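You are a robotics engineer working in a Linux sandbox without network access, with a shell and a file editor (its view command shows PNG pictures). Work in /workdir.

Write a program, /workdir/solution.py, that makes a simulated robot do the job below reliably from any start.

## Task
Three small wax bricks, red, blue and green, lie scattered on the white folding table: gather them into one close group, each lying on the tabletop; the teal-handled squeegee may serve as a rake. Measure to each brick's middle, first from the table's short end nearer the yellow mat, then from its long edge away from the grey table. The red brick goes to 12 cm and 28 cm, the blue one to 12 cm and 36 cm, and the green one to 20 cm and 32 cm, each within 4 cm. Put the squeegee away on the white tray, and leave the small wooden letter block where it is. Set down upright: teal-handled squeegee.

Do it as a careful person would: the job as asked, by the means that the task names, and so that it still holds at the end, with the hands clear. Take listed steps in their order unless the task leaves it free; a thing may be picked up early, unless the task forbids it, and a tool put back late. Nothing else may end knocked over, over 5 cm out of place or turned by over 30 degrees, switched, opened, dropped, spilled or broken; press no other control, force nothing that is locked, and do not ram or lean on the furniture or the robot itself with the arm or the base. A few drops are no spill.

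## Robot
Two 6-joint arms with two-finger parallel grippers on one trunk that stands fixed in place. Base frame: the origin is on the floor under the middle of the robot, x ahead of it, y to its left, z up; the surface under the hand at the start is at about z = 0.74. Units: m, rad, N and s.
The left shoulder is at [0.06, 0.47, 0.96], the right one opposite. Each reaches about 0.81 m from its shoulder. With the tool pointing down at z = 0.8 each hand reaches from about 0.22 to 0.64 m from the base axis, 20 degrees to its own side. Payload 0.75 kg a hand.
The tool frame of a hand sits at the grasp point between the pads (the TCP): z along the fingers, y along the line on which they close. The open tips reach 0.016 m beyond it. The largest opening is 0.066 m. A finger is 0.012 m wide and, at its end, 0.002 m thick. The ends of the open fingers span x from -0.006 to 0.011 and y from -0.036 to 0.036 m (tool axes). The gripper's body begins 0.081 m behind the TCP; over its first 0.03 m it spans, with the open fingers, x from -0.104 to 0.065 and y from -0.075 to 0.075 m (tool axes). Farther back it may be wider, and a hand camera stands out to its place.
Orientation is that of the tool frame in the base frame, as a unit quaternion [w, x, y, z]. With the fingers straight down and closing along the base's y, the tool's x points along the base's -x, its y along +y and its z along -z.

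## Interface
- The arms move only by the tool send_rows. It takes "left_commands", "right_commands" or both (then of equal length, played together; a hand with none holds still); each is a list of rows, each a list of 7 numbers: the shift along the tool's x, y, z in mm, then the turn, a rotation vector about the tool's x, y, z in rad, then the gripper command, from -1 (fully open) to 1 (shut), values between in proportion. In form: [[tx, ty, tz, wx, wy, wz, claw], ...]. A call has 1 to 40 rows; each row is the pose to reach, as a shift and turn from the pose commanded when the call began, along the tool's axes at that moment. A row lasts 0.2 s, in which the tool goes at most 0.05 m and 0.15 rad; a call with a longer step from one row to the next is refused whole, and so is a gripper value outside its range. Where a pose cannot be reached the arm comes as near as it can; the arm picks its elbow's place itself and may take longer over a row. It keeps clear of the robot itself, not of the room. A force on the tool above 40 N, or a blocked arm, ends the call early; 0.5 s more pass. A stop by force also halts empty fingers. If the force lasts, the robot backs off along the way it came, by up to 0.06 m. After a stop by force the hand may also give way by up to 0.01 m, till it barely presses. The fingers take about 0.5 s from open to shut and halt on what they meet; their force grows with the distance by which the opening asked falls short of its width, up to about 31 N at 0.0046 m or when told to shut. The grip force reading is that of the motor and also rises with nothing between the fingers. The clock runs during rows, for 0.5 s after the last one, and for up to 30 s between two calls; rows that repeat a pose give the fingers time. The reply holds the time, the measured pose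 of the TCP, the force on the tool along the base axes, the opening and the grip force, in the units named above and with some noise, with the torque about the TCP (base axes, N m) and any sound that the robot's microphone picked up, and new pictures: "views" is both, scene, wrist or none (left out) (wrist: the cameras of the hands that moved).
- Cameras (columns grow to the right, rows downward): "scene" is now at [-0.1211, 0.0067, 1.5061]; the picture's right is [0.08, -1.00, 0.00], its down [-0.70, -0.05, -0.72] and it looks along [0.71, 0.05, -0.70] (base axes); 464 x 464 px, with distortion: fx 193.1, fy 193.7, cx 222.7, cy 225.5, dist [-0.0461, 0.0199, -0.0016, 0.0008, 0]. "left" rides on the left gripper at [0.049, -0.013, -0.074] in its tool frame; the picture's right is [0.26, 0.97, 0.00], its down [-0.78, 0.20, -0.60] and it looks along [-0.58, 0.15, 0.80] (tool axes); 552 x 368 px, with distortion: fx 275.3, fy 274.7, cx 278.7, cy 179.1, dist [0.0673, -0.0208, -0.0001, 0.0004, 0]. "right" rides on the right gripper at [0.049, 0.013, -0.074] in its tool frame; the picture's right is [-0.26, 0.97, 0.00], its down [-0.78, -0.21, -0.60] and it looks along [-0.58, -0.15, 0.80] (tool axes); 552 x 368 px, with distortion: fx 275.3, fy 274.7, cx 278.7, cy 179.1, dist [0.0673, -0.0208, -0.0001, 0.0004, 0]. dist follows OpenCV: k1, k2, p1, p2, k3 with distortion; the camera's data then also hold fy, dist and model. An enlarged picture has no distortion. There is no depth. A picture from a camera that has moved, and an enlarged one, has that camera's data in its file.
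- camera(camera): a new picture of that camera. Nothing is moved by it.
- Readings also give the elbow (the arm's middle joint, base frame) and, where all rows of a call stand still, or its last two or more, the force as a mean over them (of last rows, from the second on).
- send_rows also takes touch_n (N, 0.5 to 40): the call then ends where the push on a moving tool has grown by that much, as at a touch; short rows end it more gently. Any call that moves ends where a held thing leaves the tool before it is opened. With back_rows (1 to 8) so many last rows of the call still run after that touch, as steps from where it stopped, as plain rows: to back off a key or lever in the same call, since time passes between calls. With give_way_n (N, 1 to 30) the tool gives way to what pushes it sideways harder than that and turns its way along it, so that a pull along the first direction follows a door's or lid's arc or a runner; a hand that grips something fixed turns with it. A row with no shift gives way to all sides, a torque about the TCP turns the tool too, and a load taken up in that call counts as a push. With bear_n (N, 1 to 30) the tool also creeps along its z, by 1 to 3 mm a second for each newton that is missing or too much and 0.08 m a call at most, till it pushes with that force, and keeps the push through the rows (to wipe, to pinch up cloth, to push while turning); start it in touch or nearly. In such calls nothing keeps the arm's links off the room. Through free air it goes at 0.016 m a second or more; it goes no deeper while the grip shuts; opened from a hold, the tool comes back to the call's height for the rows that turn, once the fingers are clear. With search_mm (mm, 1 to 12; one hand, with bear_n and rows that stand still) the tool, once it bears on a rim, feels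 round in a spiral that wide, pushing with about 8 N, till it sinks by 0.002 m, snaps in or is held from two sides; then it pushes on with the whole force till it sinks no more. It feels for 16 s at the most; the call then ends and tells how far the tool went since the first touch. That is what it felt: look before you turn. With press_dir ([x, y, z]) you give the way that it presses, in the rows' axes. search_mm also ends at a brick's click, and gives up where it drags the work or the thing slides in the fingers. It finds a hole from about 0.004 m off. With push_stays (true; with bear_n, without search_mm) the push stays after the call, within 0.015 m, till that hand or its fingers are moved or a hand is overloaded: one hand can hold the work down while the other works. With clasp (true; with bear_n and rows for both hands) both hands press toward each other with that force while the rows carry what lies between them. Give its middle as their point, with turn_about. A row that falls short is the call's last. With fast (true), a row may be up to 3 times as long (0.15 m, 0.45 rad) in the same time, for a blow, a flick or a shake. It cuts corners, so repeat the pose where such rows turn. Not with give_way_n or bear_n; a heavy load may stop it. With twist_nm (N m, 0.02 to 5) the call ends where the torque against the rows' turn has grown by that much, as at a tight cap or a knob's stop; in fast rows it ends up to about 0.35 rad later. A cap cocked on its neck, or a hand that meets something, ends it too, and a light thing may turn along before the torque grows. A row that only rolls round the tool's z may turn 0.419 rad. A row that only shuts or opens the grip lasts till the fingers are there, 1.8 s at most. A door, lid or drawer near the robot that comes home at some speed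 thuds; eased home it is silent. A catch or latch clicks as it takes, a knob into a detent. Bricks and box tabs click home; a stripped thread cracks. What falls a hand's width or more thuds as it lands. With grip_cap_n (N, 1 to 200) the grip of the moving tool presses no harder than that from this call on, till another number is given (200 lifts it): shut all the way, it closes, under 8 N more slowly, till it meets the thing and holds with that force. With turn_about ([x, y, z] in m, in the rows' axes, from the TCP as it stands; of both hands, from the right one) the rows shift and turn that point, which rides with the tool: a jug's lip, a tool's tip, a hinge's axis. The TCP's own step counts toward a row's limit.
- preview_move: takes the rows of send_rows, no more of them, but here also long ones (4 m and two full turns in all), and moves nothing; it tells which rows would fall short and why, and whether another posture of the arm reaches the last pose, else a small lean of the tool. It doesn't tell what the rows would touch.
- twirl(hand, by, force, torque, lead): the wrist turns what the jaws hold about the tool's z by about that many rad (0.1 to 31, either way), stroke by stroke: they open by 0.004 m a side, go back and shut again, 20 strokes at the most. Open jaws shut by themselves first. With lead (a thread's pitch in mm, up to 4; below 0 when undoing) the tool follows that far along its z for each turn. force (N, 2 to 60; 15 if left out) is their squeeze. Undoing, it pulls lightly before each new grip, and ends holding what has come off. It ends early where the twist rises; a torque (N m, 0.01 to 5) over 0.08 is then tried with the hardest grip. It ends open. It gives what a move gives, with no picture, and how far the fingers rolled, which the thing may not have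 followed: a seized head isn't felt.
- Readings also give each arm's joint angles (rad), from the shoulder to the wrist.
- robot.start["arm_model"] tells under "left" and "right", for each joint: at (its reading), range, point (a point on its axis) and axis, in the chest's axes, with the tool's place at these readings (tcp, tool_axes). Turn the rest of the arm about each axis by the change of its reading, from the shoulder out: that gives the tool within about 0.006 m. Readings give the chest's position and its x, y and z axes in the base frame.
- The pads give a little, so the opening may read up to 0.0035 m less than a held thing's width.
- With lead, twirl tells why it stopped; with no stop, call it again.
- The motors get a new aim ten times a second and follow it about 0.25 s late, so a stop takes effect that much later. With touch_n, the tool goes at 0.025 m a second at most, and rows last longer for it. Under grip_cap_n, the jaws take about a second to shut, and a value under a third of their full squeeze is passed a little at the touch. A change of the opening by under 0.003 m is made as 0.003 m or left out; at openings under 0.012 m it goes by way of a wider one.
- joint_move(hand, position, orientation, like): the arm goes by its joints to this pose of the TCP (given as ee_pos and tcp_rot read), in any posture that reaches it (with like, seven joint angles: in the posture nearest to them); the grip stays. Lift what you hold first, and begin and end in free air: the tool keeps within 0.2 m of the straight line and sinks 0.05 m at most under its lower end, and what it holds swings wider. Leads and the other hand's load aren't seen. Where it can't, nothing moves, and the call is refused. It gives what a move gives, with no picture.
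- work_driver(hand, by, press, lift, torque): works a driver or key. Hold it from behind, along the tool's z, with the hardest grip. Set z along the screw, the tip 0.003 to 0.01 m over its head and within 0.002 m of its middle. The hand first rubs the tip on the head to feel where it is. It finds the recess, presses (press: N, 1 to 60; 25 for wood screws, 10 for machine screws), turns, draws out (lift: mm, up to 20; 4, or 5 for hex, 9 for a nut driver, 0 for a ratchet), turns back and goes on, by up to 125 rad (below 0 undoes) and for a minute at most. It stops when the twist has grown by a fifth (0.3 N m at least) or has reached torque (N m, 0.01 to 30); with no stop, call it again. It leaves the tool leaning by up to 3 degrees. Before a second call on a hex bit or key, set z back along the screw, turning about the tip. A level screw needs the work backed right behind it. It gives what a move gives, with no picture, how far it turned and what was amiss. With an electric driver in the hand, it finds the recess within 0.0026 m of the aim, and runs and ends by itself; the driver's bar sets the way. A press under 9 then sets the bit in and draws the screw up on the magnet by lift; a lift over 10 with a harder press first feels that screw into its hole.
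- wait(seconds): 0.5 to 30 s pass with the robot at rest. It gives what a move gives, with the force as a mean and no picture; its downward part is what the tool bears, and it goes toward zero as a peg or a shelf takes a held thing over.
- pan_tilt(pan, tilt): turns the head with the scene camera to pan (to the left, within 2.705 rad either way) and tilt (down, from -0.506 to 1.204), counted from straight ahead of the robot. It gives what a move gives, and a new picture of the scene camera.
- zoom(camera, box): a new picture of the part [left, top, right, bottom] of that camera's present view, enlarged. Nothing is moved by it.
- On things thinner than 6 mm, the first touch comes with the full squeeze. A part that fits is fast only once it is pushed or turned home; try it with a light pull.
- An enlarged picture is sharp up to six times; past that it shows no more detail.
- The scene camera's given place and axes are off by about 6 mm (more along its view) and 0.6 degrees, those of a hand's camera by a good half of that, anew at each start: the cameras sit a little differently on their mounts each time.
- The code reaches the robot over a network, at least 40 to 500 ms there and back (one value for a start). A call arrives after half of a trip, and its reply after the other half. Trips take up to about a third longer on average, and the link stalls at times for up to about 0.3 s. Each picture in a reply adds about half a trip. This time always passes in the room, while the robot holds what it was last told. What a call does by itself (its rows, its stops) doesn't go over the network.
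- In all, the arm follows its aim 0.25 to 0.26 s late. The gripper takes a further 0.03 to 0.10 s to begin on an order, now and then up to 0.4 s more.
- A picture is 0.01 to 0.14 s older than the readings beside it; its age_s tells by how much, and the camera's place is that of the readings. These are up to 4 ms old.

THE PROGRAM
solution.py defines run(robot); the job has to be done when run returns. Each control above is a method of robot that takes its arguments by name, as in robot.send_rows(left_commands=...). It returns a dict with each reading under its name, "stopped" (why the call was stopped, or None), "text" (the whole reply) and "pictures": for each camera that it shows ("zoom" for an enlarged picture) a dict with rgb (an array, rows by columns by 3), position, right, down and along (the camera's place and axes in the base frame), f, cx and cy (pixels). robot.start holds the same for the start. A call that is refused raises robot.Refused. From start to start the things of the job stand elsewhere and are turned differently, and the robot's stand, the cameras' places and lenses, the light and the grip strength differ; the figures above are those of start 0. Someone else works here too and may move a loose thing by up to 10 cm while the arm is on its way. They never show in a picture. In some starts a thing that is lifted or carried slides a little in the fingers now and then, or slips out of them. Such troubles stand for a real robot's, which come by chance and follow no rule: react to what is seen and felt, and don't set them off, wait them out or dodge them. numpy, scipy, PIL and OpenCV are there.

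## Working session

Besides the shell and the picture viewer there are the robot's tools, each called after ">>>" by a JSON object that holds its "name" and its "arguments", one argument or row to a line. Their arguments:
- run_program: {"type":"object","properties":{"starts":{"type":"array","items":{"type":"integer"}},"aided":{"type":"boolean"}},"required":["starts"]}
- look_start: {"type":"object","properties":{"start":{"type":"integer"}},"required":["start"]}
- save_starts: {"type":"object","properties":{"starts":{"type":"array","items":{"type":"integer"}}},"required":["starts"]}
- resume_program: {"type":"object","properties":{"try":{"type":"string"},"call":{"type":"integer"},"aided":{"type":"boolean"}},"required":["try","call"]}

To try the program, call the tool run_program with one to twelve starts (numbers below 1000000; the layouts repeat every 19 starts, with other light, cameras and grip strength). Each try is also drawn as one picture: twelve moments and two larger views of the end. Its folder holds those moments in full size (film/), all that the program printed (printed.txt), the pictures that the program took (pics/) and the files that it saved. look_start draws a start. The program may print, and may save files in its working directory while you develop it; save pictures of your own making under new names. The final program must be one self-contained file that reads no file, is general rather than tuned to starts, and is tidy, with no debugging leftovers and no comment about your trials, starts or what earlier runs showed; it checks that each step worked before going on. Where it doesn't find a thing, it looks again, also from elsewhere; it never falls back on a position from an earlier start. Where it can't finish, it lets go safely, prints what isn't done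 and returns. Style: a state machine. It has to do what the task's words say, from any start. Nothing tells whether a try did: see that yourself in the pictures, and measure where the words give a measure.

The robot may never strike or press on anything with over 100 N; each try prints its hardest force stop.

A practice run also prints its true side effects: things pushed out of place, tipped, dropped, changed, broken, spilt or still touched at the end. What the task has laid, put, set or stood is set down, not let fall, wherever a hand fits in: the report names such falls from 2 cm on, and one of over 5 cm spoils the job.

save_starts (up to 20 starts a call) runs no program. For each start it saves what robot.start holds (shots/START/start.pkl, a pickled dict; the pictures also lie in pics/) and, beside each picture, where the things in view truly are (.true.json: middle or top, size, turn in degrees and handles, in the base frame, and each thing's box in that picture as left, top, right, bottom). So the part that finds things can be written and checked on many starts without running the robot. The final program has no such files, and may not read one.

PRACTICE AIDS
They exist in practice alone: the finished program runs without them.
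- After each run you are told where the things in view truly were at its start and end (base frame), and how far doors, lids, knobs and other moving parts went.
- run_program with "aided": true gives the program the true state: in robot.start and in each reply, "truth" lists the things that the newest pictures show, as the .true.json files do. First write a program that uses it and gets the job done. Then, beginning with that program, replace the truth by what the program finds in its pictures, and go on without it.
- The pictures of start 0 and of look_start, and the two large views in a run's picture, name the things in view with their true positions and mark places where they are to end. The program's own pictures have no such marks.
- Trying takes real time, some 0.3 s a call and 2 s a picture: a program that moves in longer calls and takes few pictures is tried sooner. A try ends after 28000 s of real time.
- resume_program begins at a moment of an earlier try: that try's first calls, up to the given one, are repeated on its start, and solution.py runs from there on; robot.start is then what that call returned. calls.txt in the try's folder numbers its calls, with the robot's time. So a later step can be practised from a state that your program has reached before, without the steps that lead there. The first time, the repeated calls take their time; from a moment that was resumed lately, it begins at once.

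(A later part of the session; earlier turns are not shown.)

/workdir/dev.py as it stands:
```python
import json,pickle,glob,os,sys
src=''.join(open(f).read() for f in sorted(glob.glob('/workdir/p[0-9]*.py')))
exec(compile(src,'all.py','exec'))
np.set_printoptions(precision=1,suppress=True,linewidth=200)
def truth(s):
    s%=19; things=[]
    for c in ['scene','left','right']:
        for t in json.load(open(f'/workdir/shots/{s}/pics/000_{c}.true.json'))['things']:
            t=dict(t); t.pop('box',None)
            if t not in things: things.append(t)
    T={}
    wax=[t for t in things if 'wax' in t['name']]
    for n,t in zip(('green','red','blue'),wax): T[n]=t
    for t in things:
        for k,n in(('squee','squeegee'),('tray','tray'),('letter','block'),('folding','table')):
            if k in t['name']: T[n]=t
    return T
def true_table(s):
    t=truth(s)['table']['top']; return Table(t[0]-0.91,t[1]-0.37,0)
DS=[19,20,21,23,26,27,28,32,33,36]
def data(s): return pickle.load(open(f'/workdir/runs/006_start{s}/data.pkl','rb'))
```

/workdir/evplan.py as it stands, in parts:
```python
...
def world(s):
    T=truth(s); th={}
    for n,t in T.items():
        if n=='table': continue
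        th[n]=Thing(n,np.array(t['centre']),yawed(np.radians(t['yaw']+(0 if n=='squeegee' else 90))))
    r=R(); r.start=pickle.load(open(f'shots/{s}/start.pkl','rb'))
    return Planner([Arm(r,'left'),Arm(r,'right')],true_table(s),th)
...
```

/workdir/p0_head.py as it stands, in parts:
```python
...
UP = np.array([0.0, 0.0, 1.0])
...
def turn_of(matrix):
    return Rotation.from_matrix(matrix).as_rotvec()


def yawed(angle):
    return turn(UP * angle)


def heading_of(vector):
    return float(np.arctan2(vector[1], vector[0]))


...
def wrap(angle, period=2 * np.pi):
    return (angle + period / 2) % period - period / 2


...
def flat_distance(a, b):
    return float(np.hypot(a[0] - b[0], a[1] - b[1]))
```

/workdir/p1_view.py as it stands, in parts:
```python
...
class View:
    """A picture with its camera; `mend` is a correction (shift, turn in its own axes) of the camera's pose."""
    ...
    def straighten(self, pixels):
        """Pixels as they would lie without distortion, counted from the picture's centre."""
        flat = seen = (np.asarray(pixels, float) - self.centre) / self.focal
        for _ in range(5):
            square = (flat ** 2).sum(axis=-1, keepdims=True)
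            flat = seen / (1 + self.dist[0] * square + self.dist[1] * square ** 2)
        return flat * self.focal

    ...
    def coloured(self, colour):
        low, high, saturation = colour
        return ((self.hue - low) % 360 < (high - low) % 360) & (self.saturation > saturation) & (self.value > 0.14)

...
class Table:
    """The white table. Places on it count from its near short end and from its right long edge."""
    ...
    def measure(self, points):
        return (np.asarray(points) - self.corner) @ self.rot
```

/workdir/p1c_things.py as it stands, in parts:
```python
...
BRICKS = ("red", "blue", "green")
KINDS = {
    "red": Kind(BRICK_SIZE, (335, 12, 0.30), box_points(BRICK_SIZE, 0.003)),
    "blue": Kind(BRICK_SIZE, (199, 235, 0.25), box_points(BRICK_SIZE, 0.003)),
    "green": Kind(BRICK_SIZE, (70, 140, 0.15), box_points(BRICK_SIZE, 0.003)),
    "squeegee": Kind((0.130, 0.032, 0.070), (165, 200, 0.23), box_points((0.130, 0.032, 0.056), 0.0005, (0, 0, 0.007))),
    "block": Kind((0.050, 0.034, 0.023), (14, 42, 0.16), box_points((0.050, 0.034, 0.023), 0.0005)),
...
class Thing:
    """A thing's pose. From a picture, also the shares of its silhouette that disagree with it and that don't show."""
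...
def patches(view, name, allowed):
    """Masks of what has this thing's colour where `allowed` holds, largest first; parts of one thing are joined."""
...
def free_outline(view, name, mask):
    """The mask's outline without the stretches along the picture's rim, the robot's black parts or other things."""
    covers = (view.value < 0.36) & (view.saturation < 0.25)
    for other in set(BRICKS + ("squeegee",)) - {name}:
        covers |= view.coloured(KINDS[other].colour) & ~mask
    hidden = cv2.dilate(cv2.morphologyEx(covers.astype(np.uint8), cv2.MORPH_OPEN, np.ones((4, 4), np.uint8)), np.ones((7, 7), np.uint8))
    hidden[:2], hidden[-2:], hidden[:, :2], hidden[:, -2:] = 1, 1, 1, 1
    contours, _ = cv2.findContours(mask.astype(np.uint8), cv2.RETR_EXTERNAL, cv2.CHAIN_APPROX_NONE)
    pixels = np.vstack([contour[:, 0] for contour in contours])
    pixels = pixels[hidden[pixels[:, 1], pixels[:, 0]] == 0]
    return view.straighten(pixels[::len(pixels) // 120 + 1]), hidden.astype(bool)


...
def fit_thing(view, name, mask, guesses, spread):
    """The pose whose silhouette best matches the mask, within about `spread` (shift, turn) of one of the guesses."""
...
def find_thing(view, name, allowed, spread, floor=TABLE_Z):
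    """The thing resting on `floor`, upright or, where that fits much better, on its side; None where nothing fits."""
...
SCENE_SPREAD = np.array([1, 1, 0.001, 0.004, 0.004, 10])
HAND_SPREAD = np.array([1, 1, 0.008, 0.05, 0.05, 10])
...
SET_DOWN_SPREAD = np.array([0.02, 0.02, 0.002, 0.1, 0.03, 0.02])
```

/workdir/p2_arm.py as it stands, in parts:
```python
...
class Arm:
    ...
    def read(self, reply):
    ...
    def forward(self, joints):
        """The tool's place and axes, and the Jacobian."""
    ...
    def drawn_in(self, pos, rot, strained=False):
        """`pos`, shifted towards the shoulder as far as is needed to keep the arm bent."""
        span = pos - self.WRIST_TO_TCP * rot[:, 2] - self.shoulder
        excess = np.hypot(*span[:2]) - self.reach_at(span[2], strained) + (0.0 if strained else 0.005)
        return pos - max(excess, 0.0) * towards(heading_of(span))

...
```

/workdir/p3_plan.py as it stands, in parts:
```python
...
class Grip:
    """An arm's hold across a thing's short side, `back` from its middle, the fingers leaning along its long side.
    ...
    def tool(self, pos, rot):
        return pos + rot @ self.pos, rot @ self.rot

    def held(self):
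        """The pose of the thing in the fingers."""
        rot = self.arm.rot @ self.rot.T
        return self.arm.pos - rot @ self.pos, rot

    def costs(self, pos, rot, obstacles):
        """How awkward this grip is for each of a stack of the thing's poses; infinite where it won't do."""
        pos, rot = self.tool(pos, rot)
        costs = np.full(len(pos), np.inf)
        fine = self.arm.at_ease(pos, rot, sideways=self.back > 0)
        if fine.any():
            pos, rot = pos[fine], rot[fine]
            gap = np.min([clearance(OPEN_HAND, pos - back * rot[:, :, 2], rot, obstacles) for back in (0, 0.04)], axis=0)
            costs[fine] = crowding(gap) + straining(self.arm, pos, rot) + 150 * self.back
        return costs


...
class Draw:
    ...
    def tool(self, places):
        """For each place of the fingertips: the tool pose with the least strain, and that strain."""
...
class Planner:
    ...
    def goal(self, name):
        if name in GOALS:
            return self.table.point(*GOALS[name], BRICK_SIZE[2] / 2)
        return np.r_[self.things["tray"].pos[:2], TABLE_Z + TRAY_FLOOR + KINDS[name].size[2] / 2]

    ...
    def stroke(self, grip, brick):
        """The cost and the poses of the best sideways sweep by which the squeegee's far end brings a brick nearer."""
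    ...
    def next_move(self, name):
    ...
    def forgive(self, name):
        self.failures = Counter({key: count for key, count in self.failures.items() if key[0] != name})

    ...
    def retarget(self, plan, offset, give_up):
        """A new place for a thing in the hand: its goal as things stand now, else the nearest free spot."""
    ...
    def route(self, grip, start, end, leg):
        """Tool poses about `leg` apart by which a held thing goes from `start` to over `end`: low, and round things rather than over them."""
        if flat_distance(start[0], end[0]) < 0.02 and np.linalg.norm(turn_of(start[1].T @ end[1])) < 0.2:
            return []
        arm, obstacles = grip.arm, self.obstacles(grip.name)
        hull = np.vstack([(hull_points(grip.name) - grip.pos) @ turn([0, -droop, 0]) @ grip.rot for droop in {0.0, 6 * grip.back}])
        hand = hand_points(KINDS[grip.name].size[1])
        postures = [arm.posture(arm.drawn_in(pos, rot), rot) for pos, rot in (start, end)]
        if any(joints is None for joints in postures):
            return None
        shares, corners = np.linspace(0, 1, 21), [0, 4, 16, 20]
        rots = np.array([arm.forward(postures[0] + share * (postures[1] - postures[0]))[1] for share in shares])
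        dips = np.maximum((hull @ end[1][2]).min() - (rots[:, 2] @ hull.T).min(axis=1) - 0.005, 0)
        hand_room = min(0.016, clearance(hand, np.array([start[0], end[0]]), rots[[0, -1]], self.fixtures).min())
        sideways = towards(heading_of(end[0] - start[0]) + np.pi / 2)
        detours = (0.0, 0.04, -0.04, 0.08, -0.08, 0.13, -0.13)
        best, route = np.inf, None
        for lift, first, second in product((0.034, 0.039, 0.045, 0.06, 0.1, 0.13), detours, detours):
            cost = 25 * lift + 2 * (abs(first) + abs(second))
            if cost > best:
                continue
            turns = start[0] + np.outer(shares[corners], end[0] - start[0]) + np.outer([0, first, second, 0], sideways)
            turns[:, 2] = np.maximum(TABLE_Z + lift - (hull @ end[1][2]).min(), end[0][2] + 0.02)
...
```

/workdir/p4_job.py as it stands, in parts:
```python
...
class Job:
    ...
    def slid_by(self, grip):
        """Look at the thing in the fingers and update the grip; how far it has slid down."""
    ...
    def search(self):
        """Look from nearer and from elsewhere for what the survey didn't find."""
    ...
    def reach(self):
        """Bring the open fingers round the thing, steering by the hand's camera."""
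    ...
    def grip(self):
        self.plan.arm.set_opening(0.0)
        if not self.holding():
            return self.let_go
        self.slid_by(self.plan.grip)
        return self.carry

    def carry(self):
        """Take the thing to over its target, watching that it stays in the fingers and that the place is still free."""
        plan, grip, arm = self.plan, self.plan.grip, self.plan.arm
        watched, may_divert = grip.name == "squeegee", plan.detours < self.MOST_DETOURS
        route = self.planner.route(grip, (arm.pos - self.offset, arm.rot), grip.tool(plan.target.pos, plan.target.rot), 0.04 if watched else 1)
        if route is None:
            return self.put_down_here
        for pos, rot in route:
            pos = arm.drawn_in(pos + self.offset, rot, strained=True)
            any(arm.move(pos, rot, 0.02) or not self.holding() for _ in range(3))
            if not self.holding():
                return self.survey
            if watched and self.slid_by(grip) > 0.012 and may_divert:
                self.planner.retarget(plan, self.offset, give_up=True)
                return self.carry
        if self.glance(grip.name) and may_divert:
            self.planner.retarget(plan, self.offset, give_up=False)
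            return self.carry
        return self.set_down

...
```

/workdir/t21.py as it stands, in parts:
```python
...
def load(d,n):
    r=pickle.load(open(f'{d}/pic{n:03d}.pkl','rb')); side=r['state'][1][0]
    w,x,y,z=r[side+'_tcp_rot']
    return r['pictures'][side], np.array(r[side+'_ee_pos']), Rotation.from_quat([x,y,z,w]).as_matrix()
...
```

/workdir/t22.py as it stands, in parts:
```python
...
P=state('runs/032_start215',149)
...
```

```bash
cd /workdir; cat > mkheld.py <<'E'
import glob,re,pickle,os,numpy as np
from scipy.spatial.transform import Rotation
S=[]
for f in sorted(sum([glob.glob(f'runs/{p}*/log.txt') for p in ('024','025','026','027','028','029','032')],[])):
    d=os.path.dirname(f); cur=None
    for l in open(f):
        if 'PLAN' in l:
            m=re.search(r'carry (\w+) lean (\d+) cost \S+ final \w+( RAKE \d+)? (\w+) \[',l)
            cur=dict(d=d,side=m.group(1),lean=int(m.group(2)),name=m.group(4),pics=[]) if m else None
            if cur: S.append(cur)
        m=re.search(r'#(\d+) (held|SLID) (-?\d+) grip',l)
        if m and cur:
            n=int(m.group(1)); r=pickle.load(open(f'{d}/pic{n:03d}.pkl','rb')); s=cur['side']; w,x,y,z=r[s+'_tcp_rot']
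            cur['pics'].append((n,r['pictures'][s],np.array(r[s+'_ee_pos']),Rotation.from_quat([x,y,z,w]).as_matrix()))
S=[s for s in S if s['pics']]
pickle.dump(S,open('my/held.pkl','wb')); print(len(S),sum(len(s['pics']) for s in S))
E
python mkheld.py; nproc
cat > evheld.py <<'E'
exec(open('dev.py').read())
from multiprocessing import Pool
cv2.setNumThreads(1)
S=pickle.load(open('my/held.pkl','rb'))
if len(sys.argv)>2: exec(open(sys.argv[2]).read())
class A: side='x'
class J(Job):
    def __init__(s): pass
    def hand_view(s,arm): return View(s.pic)
def one(i):
    s=S[i]; a=A(); g=Grip(a,s['name'],np.radians(s['lean']),0.045 if s['lean']==44 else 0); p0,r0=g.pos.copy(),g.rot.copy(); j=J(); out=[]
    for n,pic,a.pos,a.rot in s['pics']:
        j.pic=pic; b=g.pos; t=time.time(); sl=j.slid_by(g)
        out.append((n,g.pos is not b,1000*sl,*(1000*(g.pos-p0)),*np.degrees(turn_of(r0@g.rot.T)),time.time()-t))
    return np.array(out,float)
import time
with Pool() as p: Rr=p.map(one,range(len(S)))
pickle.dump(Rr,open(f'my/held_{sys.argv[1]}.pkl','wb'))
for name in ('squeegee','brick'):
    I=[i for i,s in enumerate(S) if (s['name']=='squeegee')==(name=='squeegee')]
    A_=np.vstack([Rr[i] for i in I]); F=np.array([Rr[i][0] for i in I])
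    print(name,len(A_),'rejected',int((A_[:,1]==0).sum()),'time %.2f'%A_[:,-1].mean(),'first: sd',F[:,3:9].std(axis=0),'max',np.abs(F[:,3:9]).max(axis=0))
    for i in I:
        r=Rr[i]
        if np.abs(r[:,7]).max()>6 or np.abs(r[:,2]).max()>7 or (r[:,1]==0).sum()>(1 if name=='squeegee' else 5) or np.abs(r[:,3]).max()>14: print('  ',i,S[i]['d'][5:],S[i]['name'],S[i]['side'][0],S[i]['lean'],'#%d'%r[0,0],'rej',int((r[:,1]==0).sum()),'slid',np.round(r[:,2]).astype(int),'pitch',np.round(r[:,7]).astype(int),'x %.0f'%r[0,3])
E
export OMP_NUM_THREADS=1 OPENBLAS_NUM_THREADS=1; time python evheld.py old
```

```text
262 1448
2
squeegee 1323 rejected 29 time 0.08 first: sd [3.  2.7 2.  0.4 1.8 0.5] max [17.4  7.2  9.8  1.3 18.2  1.7]
   38 024_start85 squeegee r 24 #50 rej 0 slid [-4 38] pitch [0 0] x -3
   39 024_start85 squeegee r 24 #72 rej 2 slid [-6  0  0  0  0  5  0  0  0] pitch [ 0  0  0  0 -1 -1 -1 -1  0] x 1
   40 024_start85 squeegee l 44 #118 rej 0 slid [-2 -1  0  0  0 -1  0  2  0  0  0  0  0 15] pitch [0 0 0 0 0 0 0 0 0 0 0 0 0 0] x 1
   76 025_start94 squeegee r 0 #105 rej 0 slid [-4 28] pitch [0 0] x 0
   94 026_start100 squeegee r 12 #100 rej 0 slid [ 1 33] pitch [-1 -1] x 2
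   95 026_start100 squeegee r 0 #131 rej 0 slid [-2  0  5 47  0 24] pitch [-1 -1 -2  0 -1 -3] x 0
   140 027_start110 squeegee r 0 #108 rej 0 slid [-3 -1  1  0  0  0  0  0  7] pitch [ 0  0  0  0  0  0  0 -1  0] x 1
   141 027_start110 squeegee r 24 #153 rej 4 slid [-4  0  0  0  0  0  0  0  0  0  0] pitch [ 0 -1 -1 -1 -1 -1 -1 -1 -1 -1 -1] x -6
   152 027_start113 squeegee r 0 #105 rej 0 slid [-4  0  0  0  0  0  0] pitch [ 0 -1 -1 -1 -1 -1  0] x 17
   153 027_start113 squeegee r 24 #146 rej 1 slid [ 0 41] pitch [0 0] x 0
   155 027_start113 squeegee r 24 #217 rej 7 slid [ 0 -2  0  0  0  0  0  0] pitch [0 0 0 0 0 0 0 0] x 0
   160 027_start114 squeegee r 0 #198 rej 0 slid [-2  0  0  0  0  4  4  0  0  0  0  0  0] pitch [ 0 -1 -1 -1 -1 -3 -6 -6 -6 -6 -6 -6 -6] x 0
   200 028_start124 squeegee l 24 #170 rej 0 slid [-2 -1  1  0 -1  0 26  0  0  0  0] pitch [-1 -1 -1 -1 -1 -1 -4 -4 -4 -4 -4] x 1
   215 028_start127 squeegee r 0 #163 rej 0 slid [-1 36  1  1  0  0] pitch [-1  0  0  0  0  0] x 1
   216 028_start127 squeegee r 0 #202 rej 0 slid [-1 -1  0  1  0  0  0  0  0  0  0  0] pitch [ 0 -1 -1 -1 -1 -1 -1  0 -1  0  0 -1] x 1
   225 028_start129 squeegee r 24 #173 rej 4 slid [-6  0  0  0  0  0  0  0  0] pitch [-1 -1 -1 -1 -1 -1 -1 -1 -1] x -3
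   241 028_start133 squeegee l 24 #207 rej 2 slid [-2  0  0  0  0  0  0  0  0] pitch [-8 -8 -8  0  0  0  0  0  0] x -1
   251 029_start11 squeegee r 0 #161 rej 0 slid [-1 31  0  0  0  0  0] pitch [0 0 0 0 0 0 0] x -1
   260 032_start215 squeegee l 24 #159 rej 5 slid [10 -1  0  0  0  0  0] pitch [18 17 17 17 17 17 17] x -1
brick 125 rejected 3 time 0.07 first: sd [2.3 2.3 3.1 0.2 0.6 0.5] max [ 5.6  5.9 12.3  0.6  1.9  2.3]
   22 024_start83 red r 0 #19 rej 0 slid [7] pitch [0] x 2
   67 025_start92 red r 0 #22 rej 0 slid [7] pitch [-1] x 2
   84 025_start96 red r 15 #32 rej 0 slid [10] pitch [0] x -4
   89 025_start97 red r 0 #67 rej 0 slid [8] pitch [0] x 3
   90 025_start97 green r 0 #150 rej 0 slid [7] pitch [0] x -0
   146 027_start112 red r 15 #20 rej 0 slid [12] pitch [-1] x -0
   151 027_start113 red r 0 #21 rej 0 slid [10] pitch [0] x 0
   188 027_start121 red r 0 #21 rej 0 slid [9] pitch [-1] x 3
   230 028_start131 red r 15 #21 rej 0 slid [9] pitch [-1] x 2
real	1m0.818s
user	1m47.931s
sys	0m5.275s
```

```bash
cd /workdir; cat > my/vB.py <<'E'
def refit(view, name, guesses, spread):
    fits = [fit_thing(view, name, mask, guesses, spread) for mask in patches(view, name, lambda place: True)]
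    return min((fit for fit in fits if fit and fit.misfit < 0.15), key=lambda fit: fit.misfit + 0.5 * fit.unseen, default=None)
E
export OMP_NUM_THREADS=1 OPENBLAS_NUM_THREADS=1; time python evheld.py B my/vB.py
```

```text
squeegee 1323 rejected 1 time 0.11 first: sd [5.  2.6 4.7 0.4 4.  0.5] max [43.2  7.2 26.   1.4 25.6  2.4]
   34 024_start84 squeegee r 24 #268 rej 0 slid [-10  -1  -1] pitch [4 4 5] x 6
   38 024_start85 squeegee r 24 #50 rej 0 slid [-12  46] pitch [-7  0] x -5
   39 024_start85 squeegee r 24 #72 rej 0 slid [-13   7   0   0   1   5   0   0   0] pitch [-6 -1 -1 -1 -1 -1  0  0  0] x -1
   40 024_start85 squeegee l 44 #118 rej 0 slid [-4 -1 -1  2  1 -1  0  2  0  0  0  0 -1 17] pitch [0 0 0 0 0 0 0 0 0 0 0 0 0 0] x 4
   43 024_start85 squeegee l 24 #281 rej 0 slid [-8  9  0  0  0  0  0  2] pitch [ 4 -1 -1 -1 -1 -1 -1 -1] x -1
   46 025_start86 squeegee l 24 #140 rej 0 slid [-3  0  5  0  5  1  0 -9 -1 10  0  0] pitch [-1 -1 -2 -2 -3 -3 -3  4  6 -3 -3 -3] x 0
   50 025_start87 squeegee r 0 #147 rej 0 slid [-1  0  0 -4  9  0  0  0  0  0  0  0] pitch [-1 -2 -1  4 -3 -3 -3 -3 -3 -3 -3 -3] x 3
   51 025_start87 squeegee l 24 #197 rej 0 slid [ -2   0   0 -13  10   3   0] pitch [ 0 -1 -1 -8  1 -1 -1] x 2
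   53 025_start88 squeegee r 12 #98 rej 1 slid [  1   0 -18  -2   0  -2   0  22   0   0   0] pitch [  0   0 -10 -15 -16 -22 -22  -1   0  -1   0] x -3
   54 025_start88 squeegee l 12 #149 rej 0 slid [-8  5  0 -6  5  0  0  0  0] pitch [ 3  0  0  2 -1 -1  0  0 -1] x 4
   70 025_start92 squeegee l 24 #172 rej 0 slid [  2   0 -15 -12   0  26   0   0] pitch [  0  -1 -12 -18 -18  -1  -1  -1] x 0
   73 025_start93 squeegee r 12 #110 rej 0 slid [ -4   0   2   0   0   0   0   0   0 -22  -1   0  22] pitch [ -1  -2   0   0   0   0   0  -1   0 -25 -27 -27  -3] x 3
   76 025_start94 squeegee r 0 #105 rej 0 slid [-4 28] pitch [0 0] x 0
   77 025_start94 squeegee r 12 #134 rej 0 slid [-20  18   1   0   0   0   0   0   4] pitch [-21  -1  -1  -1  -1  -1  -1  -1  -1] x -2
   83 025_start95 squeegee l 0 #209 rej 0 slid [ 0  0  0 -9  2  7  0 -1  0] pitch [ 1  0  0  7  3  0  0 -1 -1] x -6
   88 025_start96 squeegee l 24 #182 rej 0 slid [-11   7   1   0   0   0   0   0  -1] pitch [5 0 0 0 0 0 0 0 0] x 6
   94 026_start100 squeegee r 12 #100 rej 0 slid [ 1 33] pitch [-1 -1] x 2
   95 026_start100 squeegee r 0 #131 rej 0 slid [-2  0  5 47  0 20] pitch [-1 -1 -2  0 -1 -4] x 0
   101 026_start101 squeegee r 12 #113 rej 0 slid [-2  0  0  0 -6  0  0  6  0  0  0  0] pitch [-1 -1 -1 -1  4  5  5 -1 -1 -1 -1 -1] x 9
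   102 026_start101 squeegee l 24 #167 rej 0 slid [  0   0   0   0 -22   1] pitch [  0   0   0   0 -14 -14] x -2
   106 026_start102 squeegee l 24 #166 rej 0 slid [-2 -1 -5  1  1  3  0 -1 -4] pitch [-1 -1  3  3  2 -1 -1  0 -2] x 0
   109 026_start103 squeegee r 24 #123 rej 0 slid [-2 -7  0  0  7  0 -1  0  0  1  1 -7 -1] pitch [ 0  6  6  5  0  0 -1 -1 -1  0  0  5  5] x -2
   111 026_start104 squeegee r 24 #123 rej 0 slid [-11   7   1  -1   1   0   0   0   1] pitch [-6  0  0  0  0  0  0  0  0] x -2
   112 026_start104 squeegee l 24 #168 rej 0 slid [-12   6   0   0   0   0   0  -4] pitch [4 0 0 0 0 0 0 2] x -0
   128 026_start108 squeegee l 24 #198 rej 0 slid [ -2 -11  13   0   0   0   0  -1] pitch [  0 -10  -1  -1  -1  -1  -1  -1] x -4
   140 027_start110 squeegee r 0 #108 rej 0 slid [ -3  -1   1   0   0   0   0   0 -10] pitch [  0   0   0   0   0   0   0  -1 -20] x 1
   141 027_start110 squeegee r 24 #153 rej 0 slid [-11   7  -7   7   0   0   0  -2   0  -6   0] pitch [-5 -1  4 -1 -1 -1 -1 -2 -2  4  4] x 14
   149 027_start112 squeegee r 12 #120 rej 0 slid [ -3   0   1   0  -2  -7   8   0   4   0   0 -20] pitch [ -1  -1  -1  -1  -2   5  -1  -1  -2  -2  -2 -24] x -4
   152 027_start113 squeegee r 0 #105 rej 0 slid [-4  0  0  0  0  0  0] pitch [ 0 -1 -1 -1 -1 -1  0] x 17
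   153 027_start113 squeegee r 24 #146 rej 0 slid [-3 45] pitch [-1  0] x 5
   155 027_start113 squeegee r 24 #217 rej 0 slid [-3 -5  5  0  0  0  0 -1] pitch [-1  4 -1 -1 -1 -1 -1  6] x 6
   160 027_start114 squeegee r 0 #198 rej 0 slid [-2  0  0  0  0  4  4  0  0  0  0  0  0] pitch [ 0 -1 -1 -1 -1 -3 -6 -6 -6 -6 -6 -6 -6] x 0
   162 027_start114 squeegee l 24 #272 rej 0 slid [-12   2  10   1  -5   4   5   0  -5] pitch [ 5  8  0  0  3  0 -5 -5 -4] x 9
   167 027_start115 squeegee l 24 #189 rej 0 slid [-11  -1   9   0   0   1 -13  12   1] pitch [  6   6   0   0  -1  -1 -11  -1  -1] x -1
   170 027_start116 squeegee r 12 #172 rej 0 slid [  0   0   0   0   0   0   0   0   0 -24  -2   0  26   0] pitch [ -1  -1  -1  -1  -1  -1  -1  -1  -1 -29 -32 -32  -1  -1] x 4
   174 027_start117 squeegee r 12 #112 rej 0 slid [-1 -6  6  0  0 -7  6  2  0  1 -1  0  0] pitch [-1  2 -1 -2 -1  5 -2 -1 -1 -1 -1 -1 -1] x -1
   175 027_start117 squeegee l 24 #166 rej 0 slid [ 3 -1 -8  1  8  0  0  0  0] pitch [-1 -1  6  6 -1 -1 -1 -2 -1] x 3
   186 027_start120 squeegee r 12 #115 rej 0 slid [ -3   0   1   1   0  -5  -1  -1  -1  10  -1 -19  18   0] pitch [  1   0   0   0   0   3   5   4  -9  -2  -1 -21  -1  -1] x 6
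   190 027_start121 squeegee l 24 #151 rej 0 slid [ 0  0 -3  4  1 -1 -9  8 -8] pitch [ 0  0  2 -1  0  0 -7 -2  8] x 3
   196 028_start123 squeegee l 24 #201 rej 0 slid [-11   2   6  -1   0   1   0  -3] pitch [5 2 0 0 0 0 0 1] x 8
   200 028_start124 squeegee l 24 #170 rej 0 slid [-2 -1  1  0 -1  0 26  0  0  0  0] pitch [-1 -1 -1 -1 -1 -1 -4 -4 -4 -4 -4] x 1
   211 028_start126 squeegee l 12 #178 rej 0 slid [-7  5 -8  0  8  0  0  0  0] pitch [ 3  0  4  4  0  0  0  0 -1] x 4
   215 028_start127 squeegee r 0 #163 rej 0 slid [-1  1 36  1  0  0] pitch [ -1 -45  -1   0   0   0] x 1
   216 028_start127 squeegee r 0 #202 rej 0 slid [-1 -1  0  1  0 -7  6  0  0  0  0  0] pitch [ 0 -1 -1 -1 -1  4 -1  0 -1  0  0  0] x 1
   217 028_start127 squeegee l 12 #253 rej 0 slid [ 1 -9  2  1  6  0  0] pitch [ 0  7  6  5 -1 -1 -1] x -2
   228 028_start130 squeegee r 0 #120 rej 0 slid [ -2   0   1   0   1   0   6   0   0 -17  -1  18] pitch [ -1  -1  -1  -1  -1  -1  -1  -1  -1 -24 -26  -2] x -0
   229 028_start130 squeegee l 24 #172 rej 0 slid [ -3   0   0 -13  13   1   0   0] pitch [-1 -1 -2 -9 -2 -1 -2 -1] x 1
   236 028_start132 squeegee r 12 #132 rej 0 slid [-23  -1   1  22   1   0   0   0   0   0   0   1] pitch [-26 -28 -28  -3  -2  -2  -2  -2  -2  -2  -1  -1] x -3
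   241 028_start133 squeegee l 24 #207 rej 0 slid [-12   0  10   0   0   0   0   0   0] pitch [-2  6  0  0  0  0  0  0  0] x -5
   251 029_start11 squeegee r 0 #161 rej 0 slid [ -1  31   0   0 -20  20   0] pitch [ 0  0  0  0 18  0  0] x -1
   252 029_start11 squeegee r 0 #201 rej 0 slid [-2 -7  8  0  0  0  0  0  0  0  0  0  0] pitch [ 0  6  0  0  0  0 -1  0  0 -1 -1 -1  0] x -1
   253 029_start11 squeegee l 12 #253 rej 0 slid [-22  -2   0   0   0  19   2   0   0] pitch [-16 -20 -21 -23 -20  -4  -1  -1  -1] x 43
   255 029_start5 squeegee r 12 #130 rej 0 slid [ -2 -21   0  22   1  -1   0   0   1] pitch [ -1 -25 -27  -1  -1  -1  -1  -1  -1] x 3
   260 032_start215 squeegee l 24 #159 rej 0 slid [-8 -1  0  0  0  0  0] pitch [1 1 1 1 1 1 0] x -1
   261 032_start215 squeegee l 12 #195 rej 0 slid [-26] pitch [-23] x -2
brick 125 rejected 2 time 0.19 first: sd [2.5 2.3 3.8 0.3 0.9 0.5] max [ 6.1  5.9 12.3  1.4  5.8  2.3]
   22 024_start83 red r 0 #19 rej 0 slid [7] pitch [0] x 2
   23 024_start83 blue l 35 #51 rej 0 slid [-9] pitch [1] x 6
   44 025_start86 red r 15 #20 rej 0 slid [-9] pitch [-6] x 2
   67 025_start92 red r 0 #22 rej 0 slid [7] pitch [-1] x 2
   84 025_start96 red r 15 #32 rej 0 slid [10] pitch [0] x -4
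   89 025_start97 red r 0 #67 rej 0 slid [8] pitch [0] x 3
   90 025_start97 green r 0 #150 rej 0 slid [7] pitch [0] x -0
   104 026_start102 blue l 35 #53 rej 0 slid [-9] pitch [1] x 6
   113 026_start105 red r 15 #19 rej 0 slid [-9] pitch [-6] x 3
   146 027_start112 red r 15 #20 rej 0 slid [12] pitch [-1] x -0
   151 027_start113 red r 0 #21 rej 0 slid [10] pitch [0] x 0
   184 027_start120 blue l 35 #52 rej 0 slid [-9] pitch [1] x 6
   188 027_start121 red r 0 #21 rej 0 slid [9] pitch [-1] x 3
   230 028_start131 red r 15 #21 rej 0 slid [9] pitch [-1] x 2
real	1m33.302s
user	2m46.197s
sys	0m5.072s
```

```bash
cd /workdir; cat > my/vC.py <<'E'
def free_outline(view, name, mask):
    covers = (view.value < 0.36) & (view.saturation < 0.25)
    for other in set(BRICKS + ("squeegee",)) - {name}:
        covers |= view.coloured(KINDS[other].colour) & ~mask
    hidden = cv2.dilate(cv2.morphologyEx(covers.astype(np.uint8), cv2.MORPH_OPEN, np.ones((4, 4), np.uint8)), np.ones((7, 7), np.uint8))
    hidden[:2], hidden[-2:], hidden[:, :2], hidden[:, -2:] = 1, 1, 1, 1
    contours, _ = cv2.findContours(mask.astype(np.uint8), cv2.RETR_EXTERNAL, cv2.CHAIN_APPROX_NONE)
    pixels = np.vstack([contour[:, 0] for contour in contours])
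    contrast = cv2.morphologyEx(cv2.GaussianBlur(view.rgb, (0, 0), 1.2), cv2.MORPH_GRADIENT, np.ones((5, 5), np.uint8)).max(axis=2)
    pixels = pixels[((hidden == 0) & (contrast > GATE))[pixels[:, 1], pixels[:, 0]]]
    return view.straighten(pixels[::len(pixels) // 120 + 1]), hidden.astype(bool)
GATE=0.06
E
export OMP_NUM_THREADS=1 OPENBLAS_NUM_THREADS=1; time python evheld.py C my/vC.py
```

```text
squeegee 1323 rejected 28 time 0.09 first: sd [2.5 2.7 1.9 0.4 0.8 0.4] max [9.4 7.2 7.3 1.3 7.6 1.4]
   38 024_start85 squeegee r 24 #50 rej 0 slid [-4 38] pitch [0 0] x -3
   39 024_start85 squeegee r 24 #72 rej 2 slid [-6  0  0  0  0  5  0  0  0] pitch [ 0 -1 -1 -1 -1 -1 -1 -1  0] x 1
   76 025_start94 squeegee r 0 #105 rej 0 slid [-4 28] pitch [0 0] x 0
   94 026_start100 squeegee r 12 #100 rej 0 slid [ 1 33] pitch [-1 -1] x 2
   95 026_start100 squeegee r 0 #131 rej 0 slid [-2  0  5 47  0 24] pitch [-1 -1 -2  0 -1 -3] x 0
   140 027_start110 squeegee r 0 #108 rej 0 slid [-3 -1  1  0  0  0  0  0  7] pitch [ 0  0  0  0  0  0  0 -1  0] x 1
   141 027_start110 squeegee r 24 #153 rej 4 slid [-4  0  0  0  0  0  0  0  0  0  0] pitch [ 0 -1 -1 -1 -1 -1 -1 -1 -1 -1 -1] x -6
   152 027_start113 squeegee r 0 #105 rej 0 slid [-4 -1  0  0  0  0  0] pitch [ 0 -1 -1 -1 -1 -1  0] x 1
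   153 027_start113 squeegee r 24 #146 rej 1 slid [ 0 41] pitch [0 0] x 0
   155 027_start113 squeegee r 24 #217 rej 6 slid [-2  0  0  0  0  0  0  0] pitch [0 0 0 0 0 0 0 0] x -2
   160 027_start114 squeegee r 0 #198 rej 0 slid [-2  0  0  0  0  4  4  0  0  0  0  0  0] pitch [ 0 -1 -1 -1 -1 -3 -6 -6 -6 -6 -6 -6 -6] x 0
   200 028_start124 squeegee l 24 #170 rej 0 slid [-2 -1  1  0 -1  0 26  0  0  0  0] pitch [-1 -1 -1 -1 -1 -1 -4 -4 -4 -4 -4] x 1
   215 028_start127 squeegee r 0 #163 rej 0 slid [-1 36  1  1  0  0] pitch [-1  0  0  0  0  0] x 1
   225 028_start129 squeegee r 24 #173 rej 4 slid [-6  0  0  0  0  0  0  0  0] pitch [-1 -1 -1 -1 -1 -1 -1 -1 -1] x -3
   241 028_start133 squeegee l 24 #207 rej 2 slid [-2  0  0  0  0  0  0  0  0] pitch [-8 -8 -8  0  0  0  0  0  0] x -1
   251 029_start11 squeegee r 0 #161 rej 0 slid [-1 31  0  0  0  0  0] pitch [0 0 0 0 0 0 0] x -1
   260 032_start215 squeegee l 24 #159 rej 5 slid [-7  0  0  0  0  0  0] pitch [2 1 1 1 1 1 1] x -2
brick 125 rejected 2 time 0.08 first: sd [2.3 2.3 3.1 0.2 0.5 0.5] max [ 5.6  6.  12.3  0.7  1.8  2.3]
   22 024_start83 red r 0 #19 rej 0 slid [7] pitch [0] x 2
   67 025_start92 red r 0 #22 rej 0 slid [7] pitch [-1] x 2
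   84 025_start96 red r 15 #32 rej 0 slid [10] pitch [0] x -4
   89 025_start97 red r 0 #67 rej 0 slid [8] pitch [0] x 3
   90 025_start97 green r 0 #150 rej 0 slid [7] pitch [0] x -0
   146 027_start112 red r 15 #20 rej 0 slid [12] pitch [0] x -0
   151 027_start113 red r 0 #21 rej 0 slid [10] pitch [0] x 0
   188 027_start121 red r 0 #21 rej 0 slid [9] pitch [-1] x 3
   230 028_start131 red r 15 #21 rej 0 slid [9] pitch [-1] x 2
real	1m9.514s
user	2m2.908s
sys	0m6.742s
```

```bash
cd /workdir; cat > evgate.py <<'E'
exec(open('dev.py').read())
from multiprocessing import Pool
import random
cv2.setNumThreads(1)
old=free_outline; exec(open('my/vC.py').read()); new=free_outline
files=sorted(sum([glob.glob(f'runs/{p}*/pic*.pkl') for p in ('026','027','028','032')],[]))
def one(f):
    global free_outline
    r=pickle.load(open(f,'rb')); st=r['state']; out=[]
    if not st or st[4] is None: return out
    (cam,p),=r['pictures'].items(); tb=Table(*st[4][0][:2],heading_of(st[4][1][:,0]))
    def on(pl):
        a,c,_=tb.measure(pl); return -0.02<a<0.88 and -0.05<c<Table.WIDTH
    jobs=[]
    if st[0]=='survey' and cam=='zoom':
        v=View(p,st[3]); jobs=[('scene',n,lambda n=n:find_thing(v,n,on,SCENE_SPREAD)) for n in BRICKS+('squeegee','block')]
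    elif st[0] in('reach','touch') and cam!='zoom':
        v=View(p); n=st[1][1]; t=Thing(n,*st[2][n]); jobs=[('hand',n,lambda:find_thing(v,n,lambda pl:flat_distance(pl,t.pos)<0.12,HAND_SPREAD,t.pos[2]-t.height/2))]
    elif st[0] in('centre','let_go') and cam=='zoom':
        v=View(p,st[3]); jobs=[('seat','squeegee',lambda:refit(v,'squeegee',[(st[5][0]+0.003*UP,st[5][1])],SET_DOWN_SPREAD))]
    for k,n,fn in jobs:
        free_outline=old; a=fn(); free_outline=new; b=fn(); out.append((k,n,f,a and (a.pos,a.heading,a.tilt,a.misfit),b and (b.pos,b.heading,b.tilt,b.misfit)))
    return out
with Pool(2) as P: O=sum(P.map(one,files,8),[])
pickle.dump(O,open('my/gate.pkl','wb'))
for k in('scene','hand','seat'):
    D=[]
    for kk,n,f,a,b in O:
        if kk!=k: continue
        if not a or not b:
            if a or b: print(k,n,f,'old',bool(a),'new',bool(b))
            continue
        d=1000*np.linalg.norm(a[0]-b[0]); h=abs(np.degrees(wrap(a[1]-b[1],np.pi))); D.append((d,h,np.degrees(abs(a[2]-b[2]))))
        if d>4 or h>5 or D[-1][2]>4: print(k,n,f,'d %.0f h %.0f tilt %.0f->%.0f mis %.2f->%.2f'%(d,h,np.degrees(a[2]),np.degrees(b[2]),a[3],b[3]))
    print(k,len(D),np.percentile(D,[50,95,99],axis=0).T)
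E
export OMP_NUM_THREADS=1 OPENBLAS_NUM_THREADS=1; time python evgate.py
```

```text
scene 1370 [[0. 0. 0.]
 [0. 0. 0.]
 [0. 0. 0.]]
hand 470 [[0.  0.  0.1]
 [0.  0.  0.1]
 [0.  0.  0.1]]
seat 136 [[0.  0.4 1.1]
 [0.  0.4 1. ]
 [0.  0.2 0.4]]
real	3m3.758s
user	5m52.694s
sys	0m9.636s
```

```bash
cd /workdir; python - <<'E'
def sub(f,a,b):
    s=open(f).read(); assert s.count(a)==1,(f,a); open(f,'w').write(s.replace(a,b))
sub('p1c_things.py','''    """The mask's outline without the stretches along the picture's rim, the robot's black parts or other things."""''',
'''    """The mask's outline where it is a true edge: not along the picture's rim, the robot's black parts, other things or a soft sheen."""''')
sub('p1c_things.py','''    pixels = pixels[hidden[pixels[:, 1], pixels[:, 0]] == 0]
''','''    contrast = cv2.morphologyEx(cv2.GaussianBlur(view.rgb, (0, 0), 1.2), cv2.MORPH_GRADIENT, np.ones((5, 5), np.uint8)).max(axis=2)
    pixels = pixels[((hidden == 0) & (contrast > 0.06))[pixels[:, 1], pixels[:, 0]]]
''')
sub('p3_plan.py','''        postures = [arm.posture(arm.drawn_in(pos, rot), rot) for pos, rot in (start, end)]
        if any(joints is None for joints in postures):
            return None
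        shares, corners = np.linspace(0, 1, 21), [0, 4, 16, 20]
        rots = np.array([arm.forward(postures[0] + share * (postures[1] - postures[0]))[1] for share in shares])
''','''        shares, corners = np.linspace(0, 1, 21), [0, 4, 16, 20]
        rots = grip.turning(start, end, len(shares))
        if rots is None:
            return None
''')
sub('p3_plan.py','''    def costs(self, pos, rot, obstacles):
        """How awkward''','''    def turning(self, start, end, count):
        """The tool's axes at `count` steps between two poses, keeping the thing level if the wrist can; None where one is out of reach."""
        def posture(pos, rot):
            return self.arm.posture(self.arm.drawn_in(pos, rot), rot)

        first, last = posture(*start), posture(*end)
        if first is None or last is None:
            return None
        rots = np.array([self.arm.forward(joints)[1] for joints in np.linspace(first, last, count)])
        level = np.array([yawed(heading_of(rot @ self.rot[0])) @ self.rot for rot in rots])
        return rots if any(posture(*pose) is None for pose in zip(np.linspace(start[0], end[0], count), level)) else level

    def costs(self, pos, rot, obstacles):
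        """How awkward''')
sub('p4_job.py','''                self.planner.retarget(plan, self.offset, give_up=True)
''','''                self.planner.forgive(grip.name)
                self.planner.retarget(plan, self.offset, give_up=True)
''')
E
cat evrand.py; cat > t24.py <<'E'
exec(open('evplan.py').read().split("def simulate")[0])
from multiprocessing import Pool
def check(P,p):
    g=p.grip; a=g.tool(p.thing.pos,p.thing.rot); b=g.tool(p.target.pos,p.target.rot); rt=P.route(g,a,b,0.04 if g.name=='squeegee' else 1)
    if not rt: return 'NOROUTE' if rt is None else ''
    J=[g.arm.posture(g.arm.drawn_in(x,r,True),r) for x,r in rt]
    tag='%s%s%.0f'%(g.name[0],g.arm.side[0].upper(),np.degrees(g.lean))
    if any(j is None for j in J): return tag+'!NONE'
    tilt=max(np.degrees(np.arccos(min((r@g.rot.T)[2,2],1))) for x,r in rt); J=np.array(J)
    swing=np.degrees(np.abs(np.diff(J[:,3])).sum()); lift=1000*(max(x[2] for x,r in rt)-a[0][2])
    return tag+'(tilt %.0f roll %.0f minbend %.0f lift %.0f)'%(tilt,swing,np.degrees(J[:,4].min()),lift) if tilt>1 or swing>70 or lift>50 else tag
def one(k):
    s=k%19; P=world(s); o=f'{k}: '; rng=np.random.default_rng(k)
    if k>=19:
        for n in ('tray','squeegee'):
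            t=P.things[n]; q=Thing(n,t.pos+np.r_[rng.uniform(-.04,.04,2),0],yawed(rng.uniform(0,6.3)))
            P.things[n]=q
    for n in BRICKS+('squeegee',):
        for _ in range(4):
            p=P.next_move(n)
            if p is None: o+=' NOPLAN'; break
            if isinstance(p,Draw): P.things[n]=Thing(n,p.thing.pos+p.shift,p.thing.rot)
            else:
                o+=' '+check(P,p); P.things[p.thing.name]=p.target
                if p.stroke: P.things[n]=Thing(n,P.things[n].pos+(p.stroke[-1].pos-p.target.pos)*[1,1,0],P.things[n].rot)
            if flat_distance(P.things[n].pos,P.goal(n))<0.025: break
    return o
with Pool(2) as p: print('\n'.join(p.map(one,range(57))))
E
export OMP_NUM_THREADS=1 OPENBLAS_NUM_THREADS=1; time python t24.py; python t22.py | tail -24 | head -11
```

```text
exec(open('evrake.py').read().split("def one")[0])
def one(a):
    s,seed=a; P=world(s); rng=np.random.default_rng(seed*100+s)
    for _ in range(300):
        n=(BRICKS+('squeegee','squeegee','tray','tray'))[rng.integers(7)]; t=P.things[n]; q=t.pos+rng.uniform(.05,.1)*towards(rng.uniform(0,7))
        new=Thing(n,q,yawed(rng.uniform(-.5,.5))@t.rot)
        pts=hull_points(n)@new.rot.T+q
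        if min(x.clearance(pts).min() for x in P.obstacles(n))>0.01 and min(new.clearance(x.pos) for x in P.obstacles(n))>0.02 and P.from_edge(pts).min()>0.01: break
    else: return None
    P.things[n]=new; t0=time.time(); ok,o=sim(P)
    return f'{"ok  " if ok else "FAIL"} {s:2d}/{seed} {n[:2]} {[round(float(v),2) for v in q[:2]]} r{P.beyond_reach(q)+.7:.3f}{o} {time.time()-t0:.0f}s'
if __name__=='__main__':
    with Pool(2) as p:
        for r in p.imap(one,[(s,k) for k in range(int(sys.argv[1]),int(sys.argv[2])) for s in range(19)]):
            if r: print(r,flush=True)
0:  bL25 sR12 sL0
1:  rR15 bL15 gL35 sR12 sL24
2:  sR12 sL24
3:  rR15 bR15 sR12 sL24
4:  rR15 sR12 sL12
5:  rR15 sR12 sL34
6:  rR0 bL35 gR15 sR12 sL24
7:  rR0 sR0 sL24
8:  rR15 bL35 sR0 sL24
9:  rR0(tilt 0 roll 0 minbend 59 lift 100) sR24 sL24
10:  rR15 sR0 sL24
11:  rR15 bL25 gR15 sR0 sL24
12:  rR0 sR12 sL12
13:  rR15 bL25 sR0 sL24
14:  rR25 sR24 sL24
15:  bL25 gR25 sR0 sR24
16:  rR15 bL25 sR0 sL24
17:  rR15 bL25 gR35 sR12 sL12
18:  rR0 sR0 sR24
19:  rR0 bL25 NOPLAN
20:  rR15 bL15 gL35 sR12 sL24
21:  sR12 sL24
22:  rR0 bR15 sR12 sL24
23:  rR15 sR12 sL24
24:  rR15 sR12 sR34
25:  rR0 bL35 gR15 sR12
26:  rR0 bL35 gR0 sR0 sL24
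27:  rR15(tilt 0 roll 33 minbend 43 lift 100) bL35 sR0 sR24
28:  rR0(tilt 0 roll 0 minbend 59 lift 100) sR24 sL24
29:  rR15 bL0 sR0 sL24
30:  rR15 bL25 gR15 sR0 sL24
31:  rR0 sR12 sL24
32:  rR15 sR0 sL24
33:  rR25 sR24 sL12
34:  bL35 gR25 sR12
35:  rR15 bL25 sR0 sL24
36:  rR15 bL25 gR35 sR12 sL24
37:  rR0 sR0 sR24
38:  rR0 bL25 sR12 sL24(tilt 0 roll 81 minbend 22 lift 34)
39:  rR15(tilt 0 roll 1 minbend 67 lift 100) bL15 gL35 sR12 sL24
40:  rR0 sR0 sL24
41:  rR0 bR15 sR12 sL24
42:  rR15 sR12 sL24
43:  bR35 gR15 sR12 sR34
44:  rR0 bL35 gR15 sR0 sR34
45:  rR0 sR0 sL12
46:  rR15 bL35 gR0 sR0 sR24
47:  rR0 sR24 sL24
48:  rR15 sR0 sL24
49:  rR15 bL25 gR15 sR0 sL12
50:  rR0 sR12 sL24
51:  rR15 bL25 sR0 sR24
52:  rR15 sR24 sL24(tilt 0 roll 73 minbend 21 lift 34)
53:  bL25 gR25 sR12
54:  rR15 bL25 sR0 sL24
55:  rR15 bL25 gR35 sR12 sL0
56:  rR0 bL25 sR12
   ('squeegee', 'right', np.float64(0.8)) 8.5 9.3 [ True False] [0.572 0.591] []
  -> ('squeegee', 'left', np.float64(0.4)) 0.725568875393822 True [0.35  0.123 0.787]
  -> ('squeegee', 'right', np.float64(0.6)) 2.444049999708861 True [0.35  0.123 0.787] 142.01822304559306 27.170422581544187
[ 0.377 -0.02   0.793] [ 0.375 -0.019  0.775] tilt 0.0 hd 142
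[ 0.377 -0.02   0.827] [ 0.375 -0.019  0.809] tilt 0.0 hd 142
[0.371 0.008 0.827] [0.37  0.01  0.809] tilt 0.0 hd 121
[0.368 0.022 0.827] [0.367 0.025 0.809] tilt 0.0 hd 109
[0.36  0.065 0.827] [0.36  0.067 0.809] tilt 0.0 hd 68
[0.354 0.094 0.827] [0.356 0.095 0.809] tilt 0.0 hd 45
[0.352 0.101 0.827] [0.354 0.102 0.809] tilt 0.0 hd 40
[0.348 0.121 0.827] [0.35  0.122 0.809] tilt 0.0 hd 27
real	1m12.450s
user	2m14.387s
sys	0m1.754s
```

```bash
cd /workdir; diff <(sed -n '/debugging/,$p' runs/024_start85/solution.py) <(sed -n '/debugging/,$p' runs/032_start215/solution.py); grep -n "FINGER_REACH =" runs/024_start85/solution.py; cat build.sh; grep -h RAKE runs/024*/log.txt runs/02[5-9]*/log.txt | cut -c1-150; grep -l RAKE runs/02[4-9]*/log.txt
```

```text
89,97d88
< 
< # ---- experiment: rake more often
< Planner.FINGER_REACH = 0.64
< _rake = Job.rake
< def rake(self):
<     r = _rake(self)
<     self.planner.FINGER_REACH = 0.7
<     return r
< Job.rake = rake
741:    FINGER_REACH = 0.7
1433:Planner.FINGER_REACH = 0.64
1437:    self.planner.FINGER_REACH = 0.7
#!/bin/bash
cd /workdir
cat $(ls p[0-9]*.py | LC_ALL=C sort) > solution.py
[ -n "$DEBUG" ] && cat dbg.py >> solution.py
python3 -m py_compile solution.py && wc -l solution.py
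   PLAN carry right lean 44 cost 12.8 final False RAKE 4 squeegee [ 0.399 -0.227  0.775] hd -3 tilt 0.1 mis 0.00 -> squeegee [ 0.593 -0.051  0.775] hd
   PLAN carry right lean 44 cost 13.8 final False RAKE 4 squeegee [ 0.503 -0.377  0.775] hd -43 tilt 0.1 mis 0.00 -> squeegee [ 0.622 -0.074  0.775] h
   PLAN carry right lean 44 cost 17.6 final False RAKE 2 squeegee [ 0.439 -0.365  0.775] hd -72 tilt 0.0 mis 0.00 -> squeegee [ 0.644 -0.115  0.775] h
   PLAN carry right lean 44 cost 19.6 final False RAKE 2 squeegee [ 0.439 -0.365  0.775] hd -72 tilt 0.0 mis 0.00 -> squeegee [ 0.644 -0.115  0.775] h
   PLAN carry right lean 44 cost 21.6 final False RAKE 2 squeegee [ 0.439 -0.365  0.775] hd -72 tilt 0.0 mis 0.00 -> squeegee [ 0.644 -0.115  0.775] h
   PLAN carry right lean 44 cost 23.6 final False RAKE 2 squeegee [ 0.439 -0.365  0.775] hd -72 tilt 0.0 mis 0.00 -> squeegee [ 0.644 -0.115  0.775] h
   PLAN carry right lean 44 cost 25.6 final False RAKE 2 squeegee [ 0.439 -0.365  0.775] hd -72 tilt 0.0 mis 0.00 -> squeegee [ 0.644 -0.115  0.775] h
   PLAN carry right lean 44 cost 27.6 final False RAKE 2 squeegee [ 0.439 -0.365  0.775] hd -72 tilt 0.0 mis 0.00 -> squeegee [ 0.643 -0.115  0.775] h
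   PLAN carry right lean 44 cost 29.6 final False RAKE 2 squeegee [ 0.439 -0.365  0.775] hd -72 tilt 0.0 mis 0.00 -> squeegee [ 0.644 -0.115  0.775] h
   PLAN carry right lean 44 cost 31.6 final False RAKE 2 squeegee [ 0.439 -0.365  0.775] hd -72 tilt 0.0 mis 0.00 -> squeegee [ 0.645 -0.115  0.775] h
   PLAN carry right lean 44 cost 33.6 final False RAKE 2 squeegee [ 0.439 -0.365  0.775] hd -72 tilt 0.0 mis 0.00 -> squeegee [ 0.644 -0.115  0.775] h
   PLAN carry right lean 44 cost 35.5 final False RAKE 2 squeegee [ 0.439 -0.365  0.775] hd -72 tilt 0.0 mis 0.00 -> squeegee [ 0.644 -0.115  0.775] h
   PLAN carry right lean 44 cost 19.2 final False RAKE 2 squeegee [ 0.449 -0.098  0.775] hd -16 tilt 0.1 mis 0.00 -> squeegee [ 0.691 -0.138  0.775] h
   PLAN carry left lean 44 cost 17.6 final False RAKE 2 squeegee [ 0.47  -0.125  0.775] hd -60 tilt 0.0 mis 0.00 -> squeegee [0.598 0.054 0.775] hd -2
   PLAN carry left lean 44 cost 17.7 final False RAKE 5 squeegee [0.422 0.024 0.775] hd 24 tilt 0.1 mis 0.00 -> squeegee [0.631 0.039 0.775] hd -1 til
runs/024_start76/log.txt
runs/024_start78/log.txt
runs/024_start79/log.txt
runs/024_start83/log.txt
runs/024_start84/log.txt
runs/024_start85/log.txt
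```

```bash
cd /workdir; DEBUG=1 ./build.sh; sed -n '/experiment: rake/,$p' runs/024_start85/solution.py >> solution.py; tail -9 solution.py
```

```text
1474 solution.py
    print("attempts", dict(job.attempts), "\n".join(l[:75] for l in log.getvalue().splitlines() if any(w in l for w in ("RAKE", "CRASH", "Error", "Not done", "MOVED", "STOPPED", "SOUND", "SLID")))[:500])
# ---- experiment: rake more often
Planner.FINGER_REACH = 0.64
_rake = Job.rake
def rake(self):
    r = _rake(self)
    self.planner.FINGER_REACH = 0.7
    return r
Job.rake = rake
```

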